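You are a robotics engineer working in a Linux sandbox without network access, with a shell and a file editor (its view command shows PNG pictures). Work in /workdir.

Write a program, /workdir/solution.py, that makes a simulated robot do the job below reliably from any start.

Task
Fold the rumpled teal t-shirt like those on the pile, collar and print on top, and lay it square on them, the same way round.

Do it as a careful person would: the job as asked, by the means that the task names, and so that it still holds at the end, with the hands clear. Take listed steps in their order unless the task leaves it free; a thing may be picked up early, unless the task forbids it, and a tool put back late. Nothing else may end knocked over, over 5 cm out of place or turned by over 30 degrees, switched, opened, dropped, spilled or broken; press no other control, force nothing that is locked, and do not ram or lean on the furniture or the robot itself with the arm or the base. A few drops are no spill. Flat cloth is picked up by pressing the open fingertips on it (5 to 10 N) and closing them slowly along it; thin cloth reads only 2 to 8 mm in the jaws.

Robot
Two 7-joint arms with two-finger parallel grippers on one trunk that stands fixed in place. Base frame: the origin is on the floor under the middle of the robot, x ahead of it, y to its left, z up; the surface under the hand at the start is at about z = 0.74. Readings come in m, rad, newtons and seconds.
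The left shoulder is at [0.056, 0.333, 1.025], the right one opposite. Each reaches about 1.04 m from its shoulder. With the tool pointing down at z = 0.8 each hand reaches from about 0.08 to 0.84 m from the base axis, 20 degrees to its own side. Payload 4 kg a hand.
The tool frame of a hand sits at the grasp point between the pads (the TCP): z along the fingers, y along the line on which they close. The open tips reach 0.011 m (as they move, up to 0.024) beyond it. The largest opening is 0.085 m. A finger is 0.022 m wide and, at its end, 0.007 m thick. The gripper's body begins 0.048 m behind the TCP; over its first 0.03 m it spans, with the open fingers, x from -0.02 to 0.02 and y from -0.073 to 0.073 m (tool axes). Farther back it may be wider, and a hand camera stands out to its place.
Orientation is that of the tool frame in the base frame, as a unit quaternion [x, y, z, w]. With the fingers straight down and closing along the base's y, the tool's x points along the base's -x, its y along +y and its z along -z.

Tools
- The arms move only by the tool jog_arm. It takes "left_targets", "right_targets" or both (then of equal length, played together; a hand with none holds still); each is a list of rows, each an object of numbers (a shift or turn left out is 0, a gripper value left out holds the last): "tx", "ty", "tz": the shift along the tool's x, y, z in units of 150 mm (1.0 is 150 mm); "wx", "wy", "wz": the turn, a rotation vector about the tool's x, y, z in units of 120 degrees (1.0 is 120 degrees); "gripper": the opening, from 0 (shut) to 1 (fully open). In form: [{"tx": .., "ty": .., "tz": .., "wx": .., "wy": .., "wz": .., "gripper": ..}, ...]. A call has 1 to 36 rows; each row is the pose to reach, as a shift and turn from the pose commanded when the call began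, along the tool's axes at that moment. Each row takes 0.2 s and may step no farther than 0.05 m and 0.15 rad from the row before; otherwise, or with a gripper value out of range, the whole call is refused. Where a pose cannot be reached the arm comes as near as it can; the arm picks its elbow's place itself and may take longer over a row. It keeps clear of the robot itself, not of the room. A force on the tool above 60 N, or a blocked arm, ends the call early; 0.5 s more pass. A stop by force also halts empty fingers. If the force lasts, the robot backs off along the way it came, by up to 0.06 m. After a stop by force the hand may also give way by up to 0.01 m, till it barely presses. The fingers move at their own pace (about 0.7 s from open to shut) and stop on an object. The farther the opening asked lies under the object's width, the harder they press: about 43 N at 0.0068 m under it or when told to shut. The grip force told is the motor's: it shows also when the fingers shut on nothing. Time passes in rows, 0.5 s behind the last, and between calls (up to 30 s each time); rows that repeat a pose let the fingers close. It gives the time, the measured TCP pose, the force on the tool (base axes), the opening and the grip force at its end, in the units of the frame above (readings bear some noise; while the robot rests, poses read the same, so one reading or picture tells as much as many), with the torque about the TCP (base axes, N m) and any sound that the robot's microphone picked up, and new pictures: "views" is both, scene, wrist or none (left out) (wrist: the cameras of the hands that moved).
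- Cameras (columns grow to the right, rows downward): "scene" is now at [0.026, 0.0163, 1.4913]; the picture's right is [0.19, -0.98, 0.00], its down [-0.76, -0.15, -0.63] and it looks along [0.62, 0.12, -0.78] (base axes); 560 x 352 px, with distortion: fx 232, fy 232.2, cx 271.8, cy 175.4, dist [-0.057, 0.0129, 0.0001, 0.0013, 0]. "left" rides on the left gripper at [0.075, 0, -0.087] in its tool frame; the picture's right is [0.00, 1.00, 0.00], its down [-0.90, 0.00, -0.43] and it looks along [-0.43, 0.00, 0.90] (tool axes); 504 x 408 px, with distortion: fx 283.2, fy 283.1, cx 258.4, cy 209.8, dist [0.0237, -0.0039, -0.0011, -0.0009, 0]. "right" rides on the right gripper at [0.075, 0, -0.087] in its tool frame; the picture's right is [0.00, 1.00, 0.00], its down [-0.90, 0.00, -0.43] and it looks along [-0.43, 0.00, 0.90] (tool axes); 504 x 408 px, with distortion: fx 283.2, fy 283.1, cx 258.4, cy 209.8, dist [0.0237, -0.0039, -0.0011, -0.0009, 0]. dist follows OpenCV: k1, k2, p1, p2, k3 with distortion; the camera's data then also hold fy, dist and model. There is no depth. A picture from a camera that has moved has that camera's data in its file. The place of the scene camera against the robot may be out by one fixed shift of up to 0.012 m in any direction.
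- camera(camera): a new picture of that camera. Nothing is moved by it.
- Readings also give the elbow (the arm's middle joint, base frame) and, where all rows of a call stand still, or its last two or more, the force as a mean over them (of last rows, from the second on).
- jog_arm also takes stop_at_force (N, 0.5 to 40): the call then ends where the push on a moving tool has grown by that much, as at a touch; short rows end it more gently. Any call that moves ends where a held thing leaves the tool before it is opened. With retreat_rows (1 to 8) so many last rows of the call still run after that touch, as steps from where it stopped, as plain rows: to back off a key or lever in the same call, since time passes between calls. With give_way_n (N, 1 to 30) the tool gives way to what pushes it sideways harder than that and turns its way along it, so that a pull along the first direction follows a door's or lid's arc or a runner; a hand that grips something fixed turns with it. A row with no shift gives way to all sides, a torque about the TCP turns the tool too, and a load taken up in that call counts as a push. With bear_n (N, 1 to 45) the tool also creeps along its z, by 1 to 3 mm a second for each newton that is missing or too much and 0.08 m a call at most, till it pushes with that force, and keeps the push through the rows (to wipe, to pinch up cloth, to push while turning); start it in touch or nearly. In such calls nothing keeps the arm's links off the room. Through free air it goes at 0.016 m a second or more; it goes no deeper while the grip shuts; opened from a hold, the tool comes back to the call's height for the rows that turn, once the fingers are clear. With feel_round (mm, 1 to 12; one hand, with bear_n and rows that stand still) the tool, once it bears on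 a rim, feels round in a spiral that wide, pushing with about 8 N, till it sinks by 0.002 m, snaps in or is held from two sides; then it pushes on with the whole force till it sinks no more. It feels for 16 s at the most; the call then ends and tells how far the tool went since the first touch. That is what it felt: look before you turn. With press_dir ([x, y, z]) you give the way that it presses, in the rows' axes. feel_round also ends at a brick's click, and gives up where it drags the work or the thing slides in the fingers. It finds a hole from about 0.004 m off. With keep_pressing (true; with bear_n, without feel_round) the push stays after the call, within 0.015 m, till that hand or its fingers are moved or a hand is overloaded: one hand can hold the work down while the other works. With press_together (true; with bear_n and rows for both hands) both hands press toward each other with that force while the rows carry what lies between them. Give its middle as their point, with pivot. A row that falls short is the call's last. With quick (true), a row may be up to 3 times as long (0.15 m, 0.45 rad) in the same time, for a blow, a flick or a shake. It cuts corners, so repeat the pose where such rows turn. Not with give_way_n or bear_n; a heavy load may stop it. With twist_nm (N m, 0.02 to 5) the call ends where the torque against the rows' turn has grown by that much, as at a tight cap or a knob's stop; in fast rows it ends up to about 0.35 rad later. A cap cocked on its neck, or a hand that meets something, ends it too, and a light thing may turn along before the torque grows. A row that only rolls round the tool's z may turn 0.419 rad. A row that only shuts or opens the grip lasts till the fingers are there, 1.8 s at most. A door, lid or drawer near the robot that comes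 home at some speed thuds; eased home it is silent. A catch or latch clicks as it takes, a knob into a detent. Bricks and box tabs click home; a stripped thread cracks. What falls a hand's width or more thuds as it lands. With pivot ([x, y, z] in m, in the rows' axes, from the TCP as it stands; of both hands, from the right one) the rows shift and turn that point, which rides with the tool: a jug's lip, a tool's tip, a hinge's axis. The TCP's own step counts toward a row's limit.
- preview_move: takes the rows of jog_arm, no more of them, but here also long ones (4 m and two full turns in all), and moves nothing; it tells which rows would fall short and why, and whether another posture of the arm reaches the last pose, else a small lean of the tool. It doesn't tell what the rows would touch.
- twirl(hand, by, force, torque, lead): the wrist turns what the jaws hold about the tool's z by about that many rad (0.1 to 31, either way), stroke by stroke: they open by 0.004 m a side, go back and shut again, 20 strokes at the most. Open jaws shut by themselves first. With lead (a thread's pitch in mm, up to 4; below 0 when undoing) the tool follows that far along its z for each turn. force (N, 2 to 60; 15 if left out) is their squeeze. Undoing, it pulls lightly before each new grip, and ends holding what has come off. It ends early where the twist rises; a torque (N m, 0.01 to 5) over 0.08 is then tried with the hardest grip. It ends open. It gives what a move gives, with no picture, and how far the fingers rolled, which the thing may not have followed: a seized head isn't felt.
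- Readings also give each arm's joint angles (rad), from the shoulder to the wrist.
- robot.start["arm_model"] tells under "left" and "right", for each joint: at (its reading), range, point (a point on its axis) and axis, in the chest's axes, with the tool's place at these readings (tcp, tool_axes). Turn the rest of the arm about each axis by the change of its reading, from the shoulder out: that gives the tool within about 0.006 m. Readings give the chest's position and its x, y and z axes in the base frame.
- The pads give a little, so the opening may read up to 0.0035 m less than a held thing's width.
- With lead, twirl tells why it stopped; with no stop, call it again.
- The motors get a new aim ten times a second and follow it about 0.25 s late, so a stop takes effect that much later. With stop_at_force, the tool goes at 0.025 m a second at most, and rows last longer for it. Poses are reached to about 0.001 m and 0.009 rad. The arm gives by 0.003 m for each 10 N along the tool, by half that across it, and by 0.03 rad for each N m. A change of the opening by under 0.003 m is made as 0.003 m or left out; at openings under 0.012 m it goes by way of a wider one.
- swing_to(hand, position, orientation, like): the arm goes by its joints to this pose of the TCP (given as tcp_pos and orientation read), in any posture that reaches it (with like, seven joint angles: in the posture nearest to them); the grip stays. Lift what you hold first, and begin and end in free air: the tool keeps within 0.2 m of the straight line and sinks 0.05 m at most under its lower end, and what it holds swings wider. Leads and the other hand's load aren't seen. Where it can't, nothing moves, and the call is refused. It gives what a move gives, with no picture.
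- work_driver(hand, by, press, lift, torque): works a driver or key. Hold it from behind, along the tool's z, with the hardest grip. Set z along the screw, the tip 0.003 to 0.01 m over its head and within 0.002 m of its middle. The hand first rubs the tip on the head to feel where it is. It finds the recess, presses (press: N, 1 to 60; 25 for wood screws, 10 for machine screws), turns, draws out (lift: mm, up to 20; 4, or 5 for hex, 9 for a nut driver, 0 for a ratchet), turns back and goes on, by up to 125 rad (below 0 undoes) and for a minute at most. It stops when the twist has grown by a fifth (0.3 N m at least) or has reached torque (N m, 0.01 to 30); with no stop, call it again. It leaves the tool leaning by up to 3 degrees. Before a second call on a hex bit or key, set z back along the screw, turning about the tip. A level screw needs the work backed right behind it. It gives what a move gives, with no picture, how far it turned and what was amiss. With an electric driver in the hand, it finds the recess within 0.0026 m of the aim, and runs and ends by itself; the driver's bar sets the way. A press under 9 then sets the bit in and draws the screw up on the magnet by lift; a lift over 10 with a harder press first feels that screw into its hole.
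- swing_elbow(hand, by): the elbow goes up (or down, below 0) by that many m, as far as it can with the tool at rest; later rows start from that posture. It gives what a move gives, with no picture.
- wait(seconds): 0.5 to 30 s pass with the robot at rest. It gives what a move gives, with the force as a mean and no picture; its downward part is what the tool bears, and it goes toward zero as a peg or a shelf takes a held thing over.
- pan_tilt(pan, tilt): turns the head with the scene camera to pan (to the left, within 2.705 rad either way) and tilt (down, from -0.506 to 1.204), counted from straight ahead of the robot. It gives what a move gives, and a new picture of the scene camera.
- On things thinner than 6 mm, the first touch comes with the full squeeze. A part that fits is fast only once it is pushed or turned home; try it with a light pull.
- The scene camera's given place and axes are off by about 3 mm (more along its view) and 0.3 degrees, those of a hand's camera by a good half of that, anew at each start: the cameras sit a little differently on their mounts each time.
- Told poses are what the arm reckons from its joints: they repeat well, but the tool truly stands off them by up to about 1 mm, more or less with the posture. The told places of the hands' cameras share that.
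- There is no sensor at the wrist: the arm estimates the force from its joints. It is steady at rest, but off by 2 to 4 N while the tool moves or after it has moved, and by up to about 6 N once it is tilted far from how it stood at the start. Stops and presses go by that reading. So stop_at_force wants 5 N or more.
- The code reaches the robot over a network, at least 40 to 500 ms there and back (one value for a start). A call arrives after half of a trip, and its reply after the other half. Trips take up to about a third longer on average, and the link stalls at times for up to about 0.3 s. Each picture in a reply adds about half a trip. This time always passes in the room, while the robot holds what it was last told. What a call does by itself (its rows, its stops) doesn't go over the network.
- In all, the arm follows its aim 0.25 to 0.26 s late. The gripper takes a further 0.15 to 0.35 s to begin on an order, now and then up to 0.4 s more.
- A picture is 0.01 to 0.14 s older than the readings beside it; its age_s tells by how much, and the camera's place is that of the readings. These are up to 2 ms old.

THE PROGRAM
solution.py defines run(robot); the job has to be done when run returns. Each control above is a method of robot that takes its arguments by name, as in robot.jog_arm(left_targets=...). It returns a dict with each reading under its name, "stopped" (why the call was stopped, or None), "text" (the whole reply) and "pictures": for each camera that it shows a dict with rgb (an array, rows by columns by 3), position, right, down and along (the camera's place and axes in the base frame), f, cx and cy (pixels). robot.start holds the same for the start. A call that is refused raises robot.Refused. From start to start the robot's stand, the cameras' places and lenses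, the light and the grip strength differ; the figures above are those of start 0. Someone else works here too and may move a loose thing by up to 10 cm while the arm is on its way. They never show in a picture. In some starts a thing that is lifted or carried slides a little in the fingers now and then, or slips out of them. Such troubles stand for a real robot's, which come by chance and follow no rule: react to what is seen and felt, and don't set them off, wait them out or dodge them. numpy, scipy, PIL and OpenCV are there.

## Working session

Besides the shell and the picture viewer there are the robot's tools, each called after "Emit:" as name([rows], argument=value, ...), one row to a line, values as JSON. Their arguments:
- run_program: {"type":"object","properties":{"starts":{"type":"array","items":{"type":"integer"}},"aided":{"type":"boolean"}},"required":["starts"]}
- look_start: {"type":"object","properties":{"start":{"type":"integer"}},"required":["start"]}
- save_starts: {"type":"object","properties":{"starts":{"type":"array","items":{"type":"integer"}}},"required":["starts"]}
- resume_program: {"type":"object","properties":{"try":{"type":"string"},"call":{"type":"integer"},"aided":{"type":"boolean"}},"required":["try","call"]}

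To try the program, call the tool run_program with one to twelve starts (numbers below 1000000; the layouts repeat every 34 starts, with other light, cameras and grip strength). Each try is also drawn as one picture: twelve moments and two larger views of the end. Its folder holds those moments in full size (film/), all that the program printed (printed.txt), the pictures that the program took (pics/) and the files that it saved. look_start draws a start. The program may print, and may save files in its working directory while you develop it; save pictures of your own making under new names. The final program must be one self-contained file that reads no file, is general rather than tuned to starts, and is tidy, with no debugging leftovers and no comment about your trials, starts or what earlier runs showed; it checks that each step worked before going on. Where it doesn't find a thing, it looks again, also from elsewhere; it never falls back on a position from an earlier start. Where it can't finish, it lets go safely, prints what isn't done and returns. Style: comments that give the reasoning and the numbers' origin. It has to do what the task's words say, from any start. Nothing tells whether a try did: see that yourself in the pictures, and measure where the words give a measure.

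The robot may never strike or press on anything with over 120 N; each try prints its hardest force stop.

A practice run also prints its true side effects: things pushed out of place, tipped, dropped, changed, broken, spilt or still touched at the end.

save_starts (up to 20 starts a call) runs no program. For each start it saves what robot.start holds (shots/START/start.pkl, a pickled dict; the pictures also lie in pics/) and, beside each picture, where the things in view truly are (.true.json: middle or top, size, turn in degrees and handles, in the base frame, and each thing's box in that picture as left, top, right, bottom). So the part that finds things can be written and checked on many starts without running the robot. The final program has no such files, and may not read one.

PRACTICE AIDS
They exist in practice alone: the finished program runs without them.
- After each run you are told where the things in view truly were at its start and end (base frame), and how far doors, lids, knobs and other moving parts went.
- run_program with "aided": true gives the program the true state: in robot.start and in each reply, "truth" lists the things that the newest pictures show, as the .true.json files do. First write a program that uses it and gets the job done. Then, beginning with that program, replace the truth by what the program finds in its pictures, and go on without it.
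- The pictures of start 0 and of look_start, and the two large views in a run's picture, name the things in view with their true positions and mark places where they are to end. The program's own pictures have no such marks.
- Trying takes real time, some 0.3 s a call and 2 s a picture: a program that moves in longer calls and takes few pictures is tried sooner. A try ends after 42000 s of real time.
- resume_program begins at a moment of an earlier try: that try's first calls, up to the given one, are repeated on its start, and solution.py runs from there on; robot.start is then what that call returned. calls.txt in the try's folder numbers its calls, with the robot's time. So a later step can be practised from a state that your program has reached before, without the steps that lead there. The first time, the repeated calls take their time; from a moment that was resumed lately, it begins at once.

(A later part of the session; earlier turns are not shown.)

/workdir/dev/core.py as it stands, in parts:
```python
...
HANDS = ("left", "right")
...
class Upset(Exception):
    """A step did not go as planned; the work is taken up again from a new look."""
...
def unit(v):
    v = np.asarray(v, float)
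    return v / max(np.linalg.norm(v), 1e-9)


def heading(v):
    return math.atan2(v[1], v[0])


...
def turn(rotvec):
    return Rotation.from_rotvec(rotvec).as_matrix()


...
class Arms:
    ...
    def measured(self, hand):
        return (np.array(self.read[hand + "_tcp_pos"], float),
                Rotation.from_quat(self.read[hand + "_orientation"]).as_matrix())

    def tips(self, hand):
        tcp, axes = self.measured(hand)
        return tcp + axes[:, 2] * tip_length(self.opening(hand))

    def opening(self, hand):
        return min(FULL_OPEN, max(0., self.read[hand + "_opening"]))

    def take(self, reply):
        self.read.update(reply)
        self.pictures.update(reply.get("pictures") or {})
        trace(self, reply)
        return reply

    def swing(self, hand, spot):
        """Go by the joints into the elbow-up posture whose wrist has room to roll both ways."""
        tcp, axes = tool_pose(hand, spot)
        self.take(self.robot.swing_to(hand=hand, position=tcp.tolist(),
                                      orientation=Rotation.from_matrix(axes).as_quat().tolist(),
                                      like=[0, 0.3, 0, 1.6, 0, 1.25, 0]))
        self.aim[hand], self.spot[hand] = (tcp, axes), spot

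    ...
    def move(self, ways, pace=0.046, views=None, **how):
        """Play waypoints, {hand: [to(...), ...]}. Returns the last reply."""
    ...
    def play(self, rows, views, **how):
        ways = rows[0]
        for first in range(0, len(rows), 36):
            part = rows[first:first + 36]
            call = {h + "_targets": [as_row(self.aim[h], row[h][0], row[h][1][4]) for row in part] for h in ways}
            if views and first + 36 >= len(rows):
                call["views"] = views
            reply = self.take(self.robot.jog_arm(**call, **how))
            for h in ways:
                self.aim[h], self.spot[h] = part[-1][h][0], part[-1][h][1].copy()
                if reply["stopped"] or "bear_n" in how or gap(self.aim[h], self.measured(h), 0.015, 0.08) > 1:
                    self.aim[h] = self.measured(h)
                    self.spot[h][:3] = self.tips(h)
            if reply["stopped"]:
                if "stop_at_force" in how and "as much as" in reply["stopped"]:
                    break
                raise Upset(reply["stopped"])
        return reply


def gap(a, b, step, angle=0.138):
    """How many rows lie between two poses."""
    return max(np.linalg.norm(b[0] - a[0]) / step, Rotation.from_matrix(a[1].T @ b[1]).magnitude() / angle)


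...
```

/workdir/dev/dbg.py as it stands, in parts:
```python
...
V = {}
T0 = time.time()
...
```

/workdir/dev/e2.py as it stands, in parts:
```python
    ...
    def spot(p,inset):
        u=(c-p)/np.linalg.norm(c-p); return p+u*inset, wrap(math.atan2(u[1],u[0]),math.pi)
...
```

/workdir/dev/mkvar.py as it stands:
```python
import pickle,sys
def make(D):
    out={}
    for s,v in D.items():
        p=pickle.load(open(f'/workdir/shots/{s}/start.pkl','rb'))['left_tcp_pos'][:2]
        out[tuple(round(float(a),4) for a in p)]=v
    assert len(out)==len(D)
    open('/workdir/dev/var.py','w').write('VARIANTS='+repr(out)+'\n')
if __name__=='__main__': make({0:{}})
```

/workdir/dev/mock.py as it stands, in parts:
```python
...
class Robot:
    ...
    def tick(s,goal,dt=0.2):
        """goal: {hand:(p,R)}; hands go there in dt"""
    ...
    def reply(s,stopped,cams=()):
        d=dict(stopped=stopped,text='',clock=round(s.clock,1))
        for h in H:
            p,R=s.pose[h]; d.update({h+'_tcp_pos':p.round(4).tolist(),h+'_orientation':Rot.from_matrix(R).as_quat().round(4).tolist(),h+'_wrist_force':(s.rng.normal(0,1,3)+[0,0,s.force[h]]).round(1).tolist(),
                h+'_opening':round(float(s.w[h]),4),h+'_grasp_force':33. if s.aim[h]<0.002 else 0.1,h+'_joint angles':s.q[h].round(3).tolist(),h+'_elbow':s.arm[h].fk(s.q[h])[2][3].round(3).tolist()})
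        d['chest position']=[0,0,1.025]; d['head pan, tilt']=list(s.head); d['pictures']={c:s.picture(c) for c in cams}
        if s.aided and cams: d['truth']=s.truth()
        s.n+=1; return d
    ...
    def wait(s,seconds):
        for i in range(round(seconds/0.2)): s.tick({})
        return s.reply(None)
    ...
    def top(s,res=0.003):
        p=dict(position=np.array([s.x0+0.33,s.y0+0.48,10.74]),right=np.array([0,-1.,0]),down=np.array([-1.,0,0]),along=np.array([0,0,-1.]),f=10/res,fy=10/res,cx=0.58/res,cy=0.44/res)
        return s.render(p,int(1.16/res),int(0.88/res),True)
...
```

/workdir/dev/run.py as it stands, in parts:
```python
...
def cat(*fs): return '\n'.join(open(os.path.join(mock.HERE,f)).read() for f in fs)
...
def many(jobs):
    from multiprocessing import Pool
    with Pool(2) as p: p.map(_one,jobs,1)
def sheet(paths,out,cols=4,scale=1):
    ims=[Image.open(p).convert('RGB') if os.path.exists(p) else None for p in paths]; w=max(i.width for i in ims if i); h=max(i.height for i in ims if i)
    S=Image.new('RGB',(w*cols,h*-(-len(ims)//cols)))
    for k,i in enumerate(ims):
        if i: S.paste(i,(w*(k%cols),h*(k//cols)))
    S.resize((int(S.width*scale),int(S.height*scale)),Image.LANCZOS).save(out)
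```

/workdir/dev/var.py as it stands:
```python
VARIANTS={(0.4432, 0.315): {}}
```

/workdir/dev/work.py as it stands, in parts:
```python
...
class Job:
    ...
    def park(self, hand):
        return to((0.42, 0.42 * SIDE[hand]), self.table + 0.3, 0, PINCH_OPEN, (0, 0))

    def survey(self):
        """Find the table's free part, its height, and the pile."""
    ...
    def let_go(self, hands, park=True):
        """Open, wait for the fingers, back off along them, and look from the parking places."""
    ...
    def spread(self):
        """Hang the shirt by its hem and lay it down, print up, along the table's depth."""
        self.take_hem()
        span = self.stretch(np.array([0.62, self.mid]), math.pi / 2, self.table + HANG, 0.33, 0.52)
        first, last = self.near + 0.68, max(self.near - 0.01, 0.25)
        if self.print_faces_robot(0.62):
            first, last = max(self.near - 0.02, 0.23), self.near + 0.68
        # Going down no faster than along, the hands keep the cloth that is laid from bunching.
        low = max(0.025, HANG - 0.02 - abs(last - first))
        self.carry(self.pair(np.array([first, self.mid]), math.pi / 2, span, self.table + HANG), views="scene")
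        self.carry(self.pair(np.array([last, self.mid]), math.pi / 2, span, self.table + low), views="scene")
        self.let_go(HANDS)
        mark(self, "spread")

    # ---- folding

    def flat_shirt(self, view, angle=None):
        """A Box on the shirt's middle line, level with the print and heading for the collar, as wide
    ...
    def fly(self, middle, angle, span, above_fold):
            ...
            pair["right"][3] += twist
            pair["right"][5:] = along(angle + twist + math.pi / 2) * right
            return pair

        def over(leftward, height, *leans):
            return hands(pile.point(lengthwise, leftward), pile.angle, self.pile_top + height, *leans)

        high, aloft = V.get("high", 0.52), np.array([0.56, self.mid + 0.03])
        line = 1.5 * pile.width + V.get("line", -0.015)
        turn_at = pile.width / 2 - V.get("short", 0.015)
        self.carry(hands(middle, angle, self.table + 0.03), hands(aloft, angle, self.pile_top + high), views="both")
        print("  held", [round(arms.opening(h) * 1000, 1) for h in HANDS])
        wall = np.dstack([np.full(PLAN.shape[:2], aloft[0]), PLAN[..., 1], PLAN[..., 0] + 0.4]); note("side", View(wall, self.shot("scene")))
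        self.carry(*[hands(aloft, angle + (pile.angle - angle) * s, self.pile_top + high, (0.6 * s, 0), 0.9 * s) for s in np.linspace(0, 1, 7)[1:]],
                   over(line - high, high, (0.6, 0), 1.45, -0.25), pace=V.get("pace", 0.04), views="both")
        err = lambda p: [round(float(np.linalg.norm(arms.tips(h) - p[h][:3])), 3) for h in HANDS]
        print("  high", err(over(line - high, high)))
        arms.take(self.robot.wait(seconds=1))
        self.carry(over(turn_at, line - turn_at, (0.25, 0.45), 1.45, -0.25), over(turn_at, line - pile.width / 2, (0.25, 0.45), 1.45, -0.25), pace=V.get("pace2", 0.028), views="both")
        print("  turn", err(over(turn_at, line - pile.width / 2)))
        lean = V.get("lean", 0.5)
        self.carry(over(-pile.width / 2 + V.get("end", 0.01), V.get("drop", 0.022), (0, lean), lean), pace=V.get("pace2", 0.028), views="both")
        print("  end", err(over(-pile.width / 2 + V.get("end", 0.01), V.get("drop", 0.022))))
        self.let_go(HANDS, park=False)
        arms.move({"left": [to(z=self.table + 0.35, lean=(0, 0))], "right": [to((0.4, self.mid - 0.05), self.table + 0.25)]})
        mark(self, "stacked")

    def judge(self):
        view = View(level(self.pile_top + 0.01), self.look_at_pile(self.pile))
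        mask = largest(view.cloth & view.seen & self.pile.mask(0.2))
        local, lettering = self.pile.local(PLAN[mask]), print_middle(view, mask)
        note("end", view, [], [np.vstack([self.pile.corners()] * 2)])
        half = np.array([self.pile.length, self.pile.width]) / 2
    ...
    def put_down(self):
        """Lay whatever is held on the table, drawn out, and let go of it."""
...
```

View /workdir/runs/010_start0/film.png

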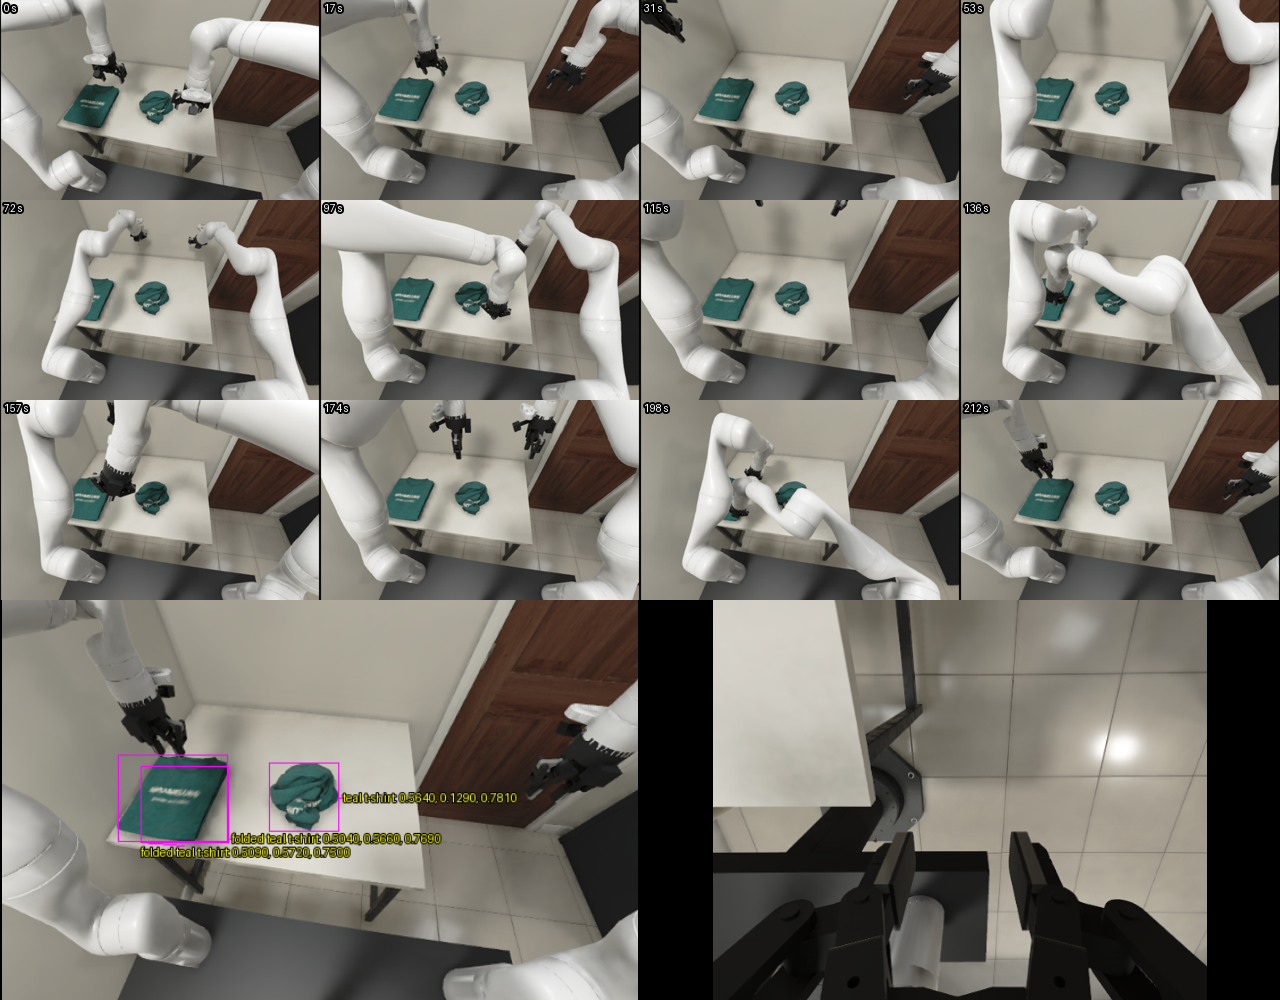

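```bash
cd /workdir/dev; python - <<'EOF'
s=open('core.py').read()
old=s[s.index("            for h in ways:\n                self.aim[h], self.spot[h] = part[-1]"):s.index("        return reply\n\n\ndef gap")]
new='''            short = [h for h in ways if gap(part[-1][h][0], self.measured(h), 0.02, 0.15) > 1]
            for h in ways:
                self.aim[h], self.spot[h] = part[-1][h][0], part[-1][h][1].copy()
                if reply["stopped"] or "bear_n" in how or short:
                    self.aim[h] = self.measured(h)
                    self.spot[h][:3] = self.tips(h)
            if "stop_at_force" in how and "as much as" in (reply["stopped"] or ""):
                break
            if reply["stopped"] or (short and "bear_n" not in how):
                for h in ways:
                    self.spot[h] = self.spot_now(h)
                raise Upset(reply["stopped"] or f"the {short[0]} arm fell short")
'''
s=s.replace(old,new)
s=s.replace('''    def take(self, reply):''','''    def spot_now(self, hand):
        axes = self.measured(hand)[1]
        lean = unit(axes[:2, 2]) * math.acos(np.clip(-axes[2, 2], -1, 1))
        yaw = heading(turn([lean[1], -lean[0], 0]).T @ axes[:, 0])
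        return np.array([*self.tips(hand), yaw, self.opening(hand) * (self.spot[hand][4] > 0.001), *lean])

    def twisted(self, hand):
        """Whether the upper arm or the forearm has rolled far from the posture of swing()."""
        joints = self.read[hand + "_joint angles"]
        return max(abs(joints[2]), abs(joints[4])) > 1

    def take(self, reply):''')
open('core.py','w').write(s)
s=open('work.py').read()
s=s.replace('''        self.let_go(HANDS)

    def next_step(self):
        """Look how the shirt lies and take it one step further. Returns whether it is on the pile."""
        self.arms.move({h: [self.park(h)] for h in HANDS}, views="scene")
''','''        self.let_go(HANDS, park=False)

    def next_step(self):
        """Look how the shirt lies and take it one step further. Returns whether it is on the pile."""
        for hand in HANDS:
            if self.arms.twisted(hand):
                self.arms.swing(hand, self.park(hand))
        self.arms.move({h: [self.park(h)] for h in HANDS}, views="scene")
''')
open('work.py','w').write(s)
EOF
cat > x3.py <<'EOF'
def run(robot):
    import traceback
    V.update(VARIANTS[min(VARIANTS,key=lambda k:np.linalg.norm(np.array(k)-robot.start['left_tcp_pos'][:2]))]); print(V)
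    job=Job(robot); job.survey()
    if V.get('mock'):
        c=robot.c; chest=job.chest
        job.chest=lambda view: (lambda n:(n,unit(n-c.x[:,:2].mean(0))))(c.x[c.near(0,0.085,1),:2].astype(float))
        if V.get('flat'):
            c.x[:,0]=job.near+0.69-c.U[:,1]; c.x[:,1]=job.mid-c.U[:,0]; c.x[:,2]=0.744+0.003*(c.x[:,2]*0+V['flat'](c)); robot.quiet=0; robot.wait(1)
    spread=job.spread
    def limited():
        if time.time()-T0>V.get('nonew',2500): raise SystemExit
        spread()
    job.spread=limited
    upset=False
    try:
        for k in range(8):
            try:
                if upset: job.put_down()
                upset=False
                if job.next_step(): break
            except (Upset,robot.Refused) as e:
                print('UPSET',round(job.arms.read['clock']),repr(e)[:140],[f.name for f in traceback.extract_tb(e.__traceback__)][2:]); upset=True
    except SystemExit: print('limit')
EOF
sed -n 1,60p cloth.py | cut -c1-200; grep -n "class Cloth" -A45 cloth.py | cut -c1-220
```

```text
import numpy as np, cv2, math
from scipy.spatial import Delaunay
from jit import K
F=np.float32; I=np.int32
@K
def steps(n:'i',x:'v*',v:'v*',xp:'v*',w:'f*',kv:'v*',nrm:'v*',ns:'i',dt:'f',ne:'i',E:'i*',EL:'f*',nb:'i',B:'i*',BK:'v*',BA:'f*',
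          nc:'i',C:'i*',CW:'v*',CN:'v*',nbox:'i',BOX:'v*',BMU:'f*',ncap:'i',CAP:'v*',CR:'f*',th:'f',mu:'f',damp:'f',air:'f',edamp:'f'):
    G=vec(0.,0.,-9.81)*dt
    for it in range(ns):
        for i in range(n):
            p=x[i]; xp[i]=p
            if w[i]>0.:
                u=v[i]*(1.-damp*dt)+G; nn=nrm[i]; un=dot(u,nn)
                u-=nn*(un*min(air*abs(un)*dt,1.))
                u=u*min(1.,2.5/sqrt(dot(u,u)+1e-12))
                x[i]=p+u*dt
            else: x[i]=p+kv[i]*dt
        for k in range(nb):
            j=k*4; a=B[j]; b=B[j+1]; c=B[j+2]; d=B[j+3]; q=BK[k]
            qa=q.x; qb=q.y; qc=q.z; qd=q.w
            cv=x[a]*qa+x[b]*qb+x[c]*qc+x[d]*qd
            cv+=(cv-(xp[a]*qa+xp[b]*qb+xp[c]*qc+xp[d]*qd))*edamp
            cv=cv/(dot(q,q)*(1.+edamp)+BA[k])
            x[a]-=cv*(qa*w[a]); x[b]-=cv*(qb*w[b]); x[c]-=cv*(qc*w[c]); x[d]-=cv*(qd*w[d])
        for k in range(ne):
            a=E[k*2]; b=E[k*2+1]; wa=w[a]; wb=w[b]
            e=x[b]-x[a]; l=sqrt(dot(e,e)+1e-14); dl=l-EL[k]
            dl=max(dl,dl*0.15)
            e=e*(dl/(l*(wa+wb+0.1)))
            x[a]+=e*wa; x[b]-=e*wb
        for k in range(nc):
            j=k*4; a=C[j]; b=C[j+1]; c=C[j+2]; d=C[j+3]; q=CW[k]; nn=CN[k]
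            qa=q.x; qb=q.y; qc=q.z; qd=q.w
            r=x[a]*qa+x[b]*qb+x[c]*qc+x[d]*qd
            pen=th-dot(r,nn)
            if pen>0.:
                pen=min(pen,0.0006)
                r-=xp[a]*qa+xp[b]*qb+xp[c]*qc+xp[d]*qd
                r-=nn*dot(r,nn)
                r=nn*pen-r*min(1.,mu*pen/sqrt(dot(r,r)+1e-20))
                wa=w[a]*qa; wb=w[b]*qb; wc=w[c]*qc; wd=w[d]*qd
                r=r/(wa*qa+wb*qb+wc*qc+wd*qd+0.05)
                x[a]+=r*wa; x[b]+=r*wb; x[c]+=r*wc; x[d]+=r*wd
        for k in range(ncap):
            CAP[k*3]+=CAP[k*3+2]*dt
        for i in range(n):
            p=x[i]
            if w[i]>0.:
                for k in range(ncap):
                    r=p-CAP[k*3]; e=CAP[k*3+1]; r-=e*min(1.,max(0.,dot(r,e)/dot(e,e))); l=dot(r,r); rr=CR[k]
                    if l<rr*rr:
                        l=sqrt(l+1e-14); nn=r/l; pen=min(rr-l,0.0005); r=p-xp[i]-CAP[k*3+2]*dt; r-=nn*dot(r,nn)
                        p+=nn*pen-r*min(1.,0.5*pen/sqrt(dot(r,r)+1e-20))
                for k in range(nbox):
                    r=p-BOX[k*2]; e=abs(r)-BOX[k*2+1]; pen=hmax(e)
                    if pen<0.004:
                        e=max(e+vec(0.004,0.004,0.004),0.)
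                        l=sqrt(dot(e,e)+1e-20)
                        if l<0.004:
                            nn=e*r/(abs(r)+1e-9)/l
172:class Cloth:
173-    def __init__(s,S=SHAPE,bend=0.028,seam=0.15,mu=0.5,mut=0.5,air=3.,h=0.018,th=0.0026):
174-        s.S=S; s.U,s.T,s.side=make(S,h); U=s.U[:,:2]; n=s.n=len(U); s.dt=0.0008; s.th=th; s.mu=mu; s.air=air; s.mut=mut
175-        ed={}
176-        for ti,t in enumerate(s.T):
177-            for k in range(3): ed.setdefault(tuple(sorted((t[k],t[(k+1)%3]))),[]).append((t[(k+2)%3],ti))
178-        rng=np.random.default_rng(0); keys=list(ed); keys=[keys[i] for i in rng.permutation(len(keys))]
179-        s.E=np.array(keys,I); s.EL=np.linalg.norm(U[s.E[:,0]]-U[s.E[:,1]],axis=1).astype(F)
180-        B=[];BK=[];BA=[]; area=h*h*0.866
181-        for (a,b) in keys:
182-            o=ed[(a,b)]
183-            if len(o)!=2: continue
184-            (c,t1),(d,t2)=o; f=1. if s.side[t1]==s.side[t2] else seam
185-            if f==0 or c==d: continue
186-            e=U[b]-U[a]; l=np.linalg.norm(e); e=e/l
187-            def bh(p): r=U[p]-U[a]; return r@e/l,abs(r[0]*e[1]-r[1]*e[0])
188-            (sc,hc),(sd,hd)=bh(c),bh(d)
189-            q=np.array([-(1-sc)/hc-(1-sd)/hd,-sc/hc-sd/hd,1/hc,1/hd])
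190-            k=f*9.81*bend**3*2*l/(hc+hd)/area   # per unit vertex mass; bend=(B/rho g)^(1/3)
191-            B.append((a,b,c,d)); BK.append(q); BA.append(1/(k*s.dt**2))
192-        s.B=np.array(B,I); s.BK=np.array(BK,F); s.BA=np.array(BA,F)
193-        s.x=v4(np.c_[U[:,1],U[:,0],s.U[:,2]*th*0.55]); s.v=v4(np.zeros((n,3))); s.xp=s.v.copy(); s.kv=s.v.copy(); s.nrm=s.v.copy(); s.w=np.ones(n,F)
194-        s.cap=120000; s.C=np.zeros((s.cap,4),I); s.CW=np.zeros((s.cap,4),F); s.CN=s.CW.copy(); s.head=np.zeros(32768,I); s.nxt=np.zeros(len(s.E),I)
195-        s.LO=np.zeros((len(s.E),4),F); s.HI=s.LO.copy(); s.boxes([]); s.caps(np.zeros((0,3,3)),[])
196-        near=lambda u,v,sd=None:int(np.argmin(np.hypot(U[:,0]-u,U[:,1]-v)+(0 if sd is None else 1.*(s.U[:,2]!=sd))))
197-        s.corner=[near(-S['W']/2,S['L']),near(S['W']/2,S['L']),near(*S['tip']),near(-S['tip'][0],S['tip'][1])]; s.neck=near(0,0.02,-1); s.near=near
198-    def boxes(s,bs):
199-        s.nbox=len(bs); s.BOX=v4(np.array([[(np.array(lo)+hi)/2,(np.array(hi)-lo)/2+0.001] for lo,hi,m in bs]).reshape(-1,3)); s.BMU=np.array([b[2] for b in bs]+[0],F)
200-    def caps(s,c,r): s.CAP=v4(np.asarray(c).reshape(-1,3)); s.CR=np.array(list(r)+[0],F); s.ncap=len(r)
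201-    def advance(s,ns=10):
202-        normals(s.n,s.x,s.nrm,len(s.T),s.T)
203-        vm=float(np.abs(s.v).max())
204-        s.nc=detect(s.n,s.x,s.v,s.w,len(s.T),s.T,len(s.E),s.E,s.head,s.nxt,s.LO,s.HI,s.C,s.CW,s.CN,s.cap,s.th,ns*s.dt*1.5,min(0.006,0.0015+vm*ns*s.dt*0.7))
205-        steps(s.n,s.x,s.v,s.xp,s.w,s.kv,s.nrm,ns,s.dt,len(s.E),s.E,s.EL,len(s.B),s.B,s.BK,s.BA,s.nc,s.C,s.CW,s.CN,s.nbox,s.BOX,s.BMU,s.ncap,s.CAP,s.CR,s.th,s.mu,0.8,s.air,10.)
206-if __name__=='__main__':
207-    import time
208-    c=Cloth(); print(c.n,len(c.T),len(c.E)); c.x[:,2]+=0.745; c.boxes([((-1,-1,0.7),(1,1,0.74),0.5)])
209-    g=np.hypot(c.U[:,0],c.U[:,1]-0.08)<0.025; c.w[g]=0
210-    for sec in range(6):
211-        c.kv[g]=(0,0,0.25*(sec<3),0); t=time.time()
212-        for i in range(125): c.advance()
213-        print(sec,round(time.time()-t,2),c.nc,c.x[c.corner,:3].round(3).tolist(),np.abs(c.v).max(),(np.linalg.norm(c.x[c.E[:,0]]-c.x[c.E[:,1]],axis=1)/c.EL).max())
```

```bash
cd /workdir/dev; python - <<'EOF'
s=open('x3.py').read()
s=s.replace("""c.x[:,0]=job.near+0.69-c.U[:,1]; c.x[:,1]=job.mid-c.U[:,0]; c.x[:,2]=0.744+0.003*(c.x[:,2]*0+V['flat'](c)); robot.quiet=0; robot.wait(1)""",
"""c.x[:,0]=job.near+0.355+V['flat']*(0.34-c.U[:,1]); c.x[:,1]=job.mid-V['flat']*c.U[:,0]; c.x[:,2]=0.745+c.U[:,2]*c.th*0.55; c.v[:]=0; robot.quiet=0; robot.wait(1)""")
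open('x3.py','w').write(s)
EOF
cat > j3.py <<'EOF'
from run import *
import glob,sys
def go(J,show=True):
    many([((cat('core.py','dbg.py','work.py','var.py','x3.py'),s,0),dict(name=f'f{k}',bend=v.get('bend',0.02),aided=True,V={'mock':1,'flat':1,'nonew':-1,**v})) for k,(s,v) in enumerate(J)])
    P=[]
    for k,(s,v) in enumerate(J):
        t=open(f'/tmp/m/f{k}/printed.txt').read(); print(s,v); print(t if show else '\n'.join(l for l in t.split('\n') if l.startswith(('over','UPSET','Trace','limit'))))
        f=[a for a in sorted(glob.glob(f'/tmp/m/f{k}/n*.png')) if a.split('_')[-1][:-4] in('ends','side','end')]; P+=(['']*3+f)[-3:]+[f'/tmp/m/f{k}/top.png']
    sheet(P,'/workdir/dev/t.png',4 if len(J)<4 else 8,0.7 if len(J)<4 else 0.5)
if __name__=='__main__': go(eval(sys.argv[1]),len(sys.argv)<3)
EOF
python mkvar.py; time timeout 500 python j3.py "[(1,{'line':0.025}),(0,{'line':0.025,'flat':-1})]" | cut -c1-200
```

```text
1 {'line': 0.025}
{'mock': 1, 'flat': 1, 'nonew': -1, 'line': 0.025}
table [ 0.74   0.248 -0.37 ] pile [0.78  0.454 0.465 0.    0.354 0.281 0.155]
  flat? [0.447, -0.0, 0.0, 0.002, -0.0, 0.484, 0.0]
  flat? [0.443, -0.014, 0.0, 0.001, -0.001, 0.475, 0.398]
  grip [3.0, 3.0] [7, 6]
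halved 54 43
  half? [0.157, 0.002, 80.326, 0.327, 0.351, 0.352, 0.331, 0.231, 0.229]
  half? [0.157, 0.003, 80.248, 0.326, 0.352, 0.356, 0.329, 0.232, 0.222]
  grip [3.0, 3.0] [7, 7]
  held [3.0, 3.0]
  high [0.001, 0.0]
  turn [0.001, 0.001]
  end [0.001, 0.001]
stacked 85 117
over far,left [-0.008 -0.001] near,right [0.009 0.057] print [-0.015 -0.083]
END clock 87 active 43 real 120

0 {'line': 0.025, 'flat': -1}
{'mock': 1, 'flat': -1, 'nonew': -1, 'line': 0.025}
table [ 0.74  0.3  -0.27] pile [0.78  0.502 0.565 0.    0.356 0.281 0.156]
  flat? [0.445, -0.0, 0.002, 0.002, 0.001, 0.48, 180.0]
  flat? [0.445, -0.0, 0.0, 0.002, 0.002, 0.477, 180.0]
  grip [3.0, 3.0] [8, 5]
halved 54 47
  half? [0.161, 0.002, 99.094, 0.33, 0.357, 0.352, 0.329, 0.222, 0.236]
  half? [0.158, 0.002, 99.176, 0.329, 0.357, 0.355, 0.328, 0.225, 0.231]
  grip [3.0, 3.0] [4, 7]
  held [3.0, 3.0]
  high [0.001, 0.0]
  turn [0.001, 0.001]
  !!MOCK 80.9 arms close together (np.float64(0.011345103811958628), 0, 1)
  end [0.001, 0.001]
  !!MOCK 81.5 arms close together (np.float64(0.011345103811958628), 0, 1)
  !!MOCK 83.7 arms close together (np.float64(-0.014285043770337756), 0, 1)
stacked 86 130
over far,left [-0.008  0.009] near,right [0.007 0.047] print [-0.019 -0.068]
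END clock 89 active 48 real 132

real	2m16.900s
user	4m14.651s
sys	0m1.467s
```

View /workdir/dev/t.png

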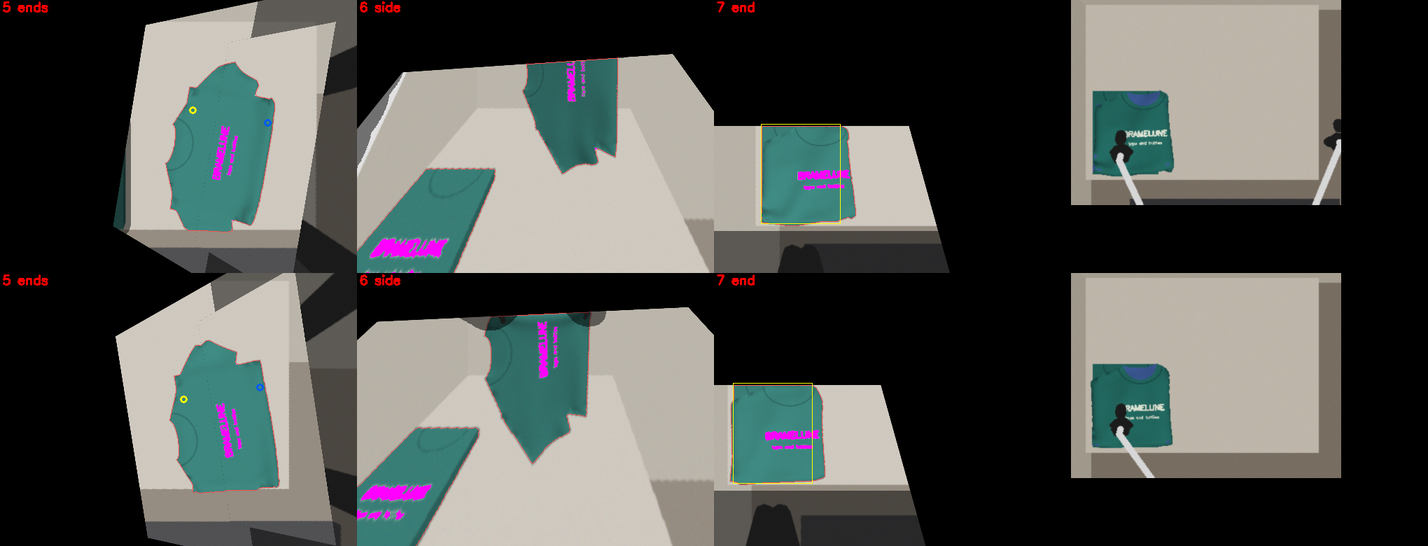

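```bash
cd /workdir/dev; cat > prof.py <<'EOF'
"""Mock only: start from the hang over the table, run fly with variants, and draw cross-sections."""
from run import *
import pickle,sys,cv2,copy
def one(a):
    k,s,v=a
    out=f'/tmp/m/p{k}'; shutil.rmtree(out,ignore_errors=True); os.makedirs(out+'/pics'); os.chdir(out)
    r=mock.Robot(s,0,None,bend=v.get('bend',0.02),mu=v.get('mu',0.5),air=v.get('air',3.)); g={'__name__':'sol'}
    exec(compile(cat('core.py','dbg.py','work.py'),'sol','exec'),g); g['V'].update(v); g['note']=lambda *a,**k:None
    so=sys.stdout; sys.stdout=open('printed.txt','w',1)
    c=r.c; r.nocloth=True; job=g['Job'](r); job.survey(); r.nocloth=False
    # halved shirt, collar to the left
    U=c.U; fold=0.345; x0=max(job.near+0.3,0.5); y0=job.mid-0.13
    top=U[:,1]<=fold; d=np.abs(U[:,1]-fold)
    c.x[:,0]=x0+U[:,0]; c.x[:,1]=y0+d; c.x[:,2]=0.7475+np.where(top,1,-1)*(np.minimum(d,0.02)/0.02*0.0028+0.0003+(U[:,2]+1)*0.5*0.0028-0.0014)+0.002; c.v[:]=0; r.quiet=0; r.wait(1)
    job.halved=np.pi/2; P=[]; tick=r.tick; rows=[np.where((np.abs(U[:,1]-h)<0.009)&(U[:,2]>=0))[0] for h in (0.19,)]
    rows=[i[np.argsort(U[i,0])] for i in rows]
    def t2(*a,**k):
        tick(*a,**k)
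        if r.pose['right'][0][1]>job.pile.middle[1]-0.2 and r.pose['right'][0][0]<job.pile.middle[0]-0.1 or P: P.append([c.x[i][:,1:3].copy()-[r.pile[1],0.779] for i in rows])
    r.tick=t2
    try: job.next_step()
    except Exception as e: print('FAILED',repr(e))
    sys.stdout=so
    S=900; im=np.full((330,480,3),255,np.uint8); px=lambda p:np.c_[240-p[:,0]*S,280-p[:,1]*S].astype(np.int32)
    cv2.rectangle(im,tuple(px(np.array([[0.14,0]]))[0].tolist()),tuple(px(np.array([[-0.14,-0.04]]))[0].tolist()),(200,200,200),-1)
    for j,p in enumerate(P[:-25:3]): cv2.polylines(im,[px(p[0])],False,(int(255*j*3/len(P)),120,255-int(255*j*3/len(P))),1,cv2.LINE_AA)
    cv2.polylines(im,[px(P[-1][0])],False,(0,0,0),2,cv2.LINE_AA); cv2.putText(im,str(v)[:70],(2,322),0,0.38,(0,0,0))
    Image.fromarray(im).save('prof.png'); Image.fromarray(r.top()).crop((0,70,200,293)).resize((296,330)).save('top.png')
    l=c.x[:,:2]-r.pile; mid=c.x[c.near(0,0.19,1),:2]-r.pile
    return f"{v} x {l[:,0].min()+0.177:.3f} {l[:,0].max()-0.177:.3f} y right {l[:,1].min()+0.14:.3f} left {l[:,1].max()-0.14:.3f} print {mid.round(3)} top {c.x[:,2].max()-0.779:.3f} "+' '.join(x for x in open('printed.txt').read().split('\n') if 'FAIL' in x or 'short' in x)
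def go(J):
    from multiprocessing import Pool
    with Pool(2) as p: print('\n'.join(p.map(one,[(k,s,v) for k,(s,v) in enumerate(J)],1)))
    ims=[np.hstack([np.array(Image.open(f'/tmp/m/p{k}/{n}.png')) for n in('prof','top')]) for k in range(len(J))]; ims+=[ims[0]*0]*(len(ims)%2)
    Image.fromarray(np.vstack([np.hstack(ims[i:i+2]) for i in range(0,len(ims),2)])).save('/workdir/dev/t.png')
if __name__=='__main__': go(eval(sys.argv[1]))
EOF
time timeout 550 python prof.py "[(1,{'line':-0.015}),(1,{'line':0.025}),(1,{'line':-0.04}),(1,{'line':-0.015,'short':-0.02})]" | cut -c1-250
```

```text
{'line': -0.015} x -0.010 -0.014 y right -0.078 left -0.028 print [-0.021 -0.102] top 0.040 
{'line': 0.025} x -0.017 -0.022 y right -0.077 left 0.002 print [-0.03  -0.079] top 0.038 
{'line': -0.04} x -0.006 -0.011 y right -0.077 left -0.044 print [-0.017 -0.113] top 0.046 
{'line': -0.015, 'short': -0.02} x -0.007 -0.015 y right -0.077 left -0.025 print [-0.02  -0.098] top 0.040 
real	2m21.351s
user	4m26.569s
sys	0m1.285s
```

View /workdir/dev/t.png

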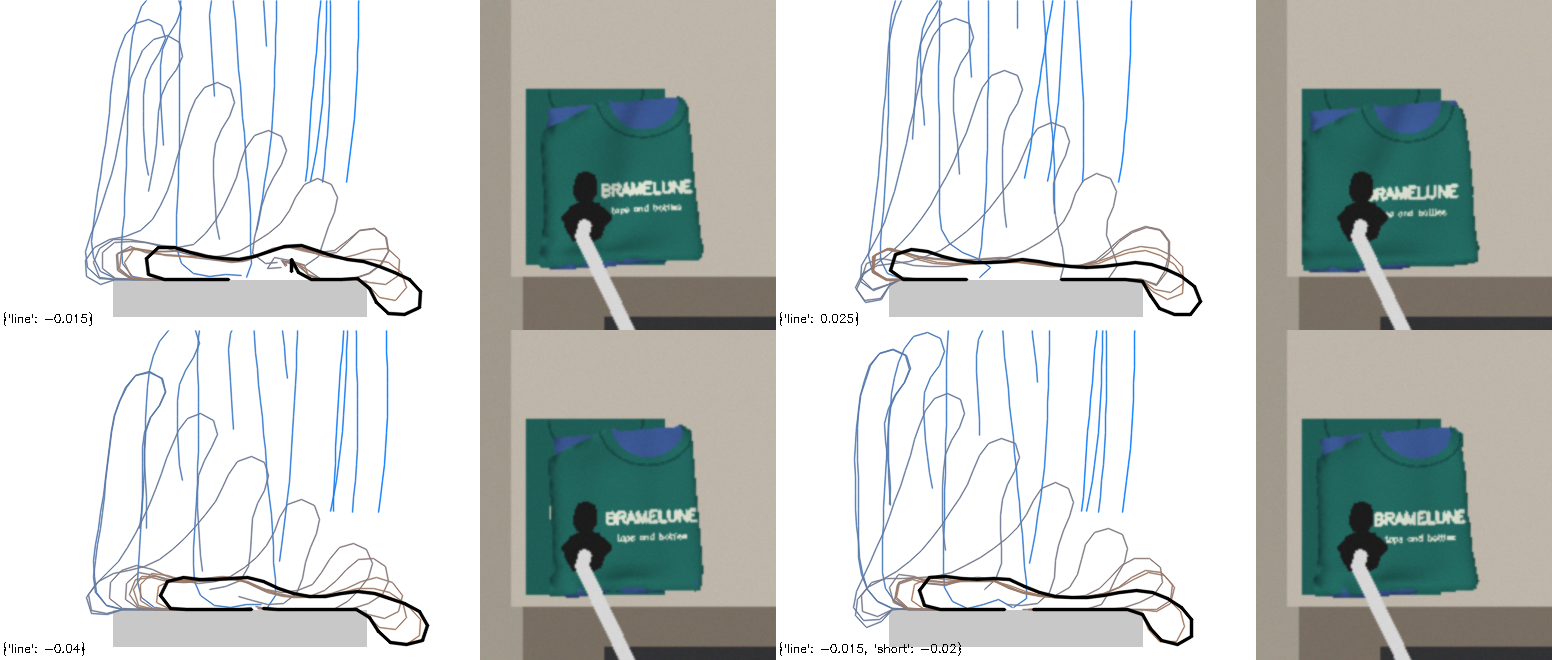

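```bash
cd /workdir/dev; sed -i 's/V.get("line", -0.015)/V.get("line", 0.0)/; s/V.get("end", 0.01)/V.get("end", 0.03)/g' work.py
python - <<'EOF'
from mkvar import make
make({14:{},15:{'end':.045},16:{'open':.075},17:{'open':.045},18:{'lean':0},19:{'line':.025},20:{'line':-.02},21:{'inset':.05},22:{'lean':.9,'end':.015},23:{'end':.015,'drop':.012},24:{'pull2':.02},25:{'pace2':.04,'line':.015}})
EOF
cat core.py dbg.py work.py var.py x3.py > ../solution.py; python -c "import ast;ast.parse(open('../solution.py').read())"
(nohup python prof.py "[(1,{'end':0.03}),(1,{'end':0.045}),(1,{'end':0.03,'lean':0}),(1,{'end':0.045,'lean':0}),(1,{'end':0.03,'bend':0.012}),(1,{'end':0.015,'bend':0.012}),(1,{'end':0.03,'drop':0.01}),(1,{'end':0.03,'lean':-0.4})]" > /tmp/prof1.txt 2>&1; cp t.png /tmp/prof1.png) > /dev/null 2>&1 &
```

```text
(no output)
```

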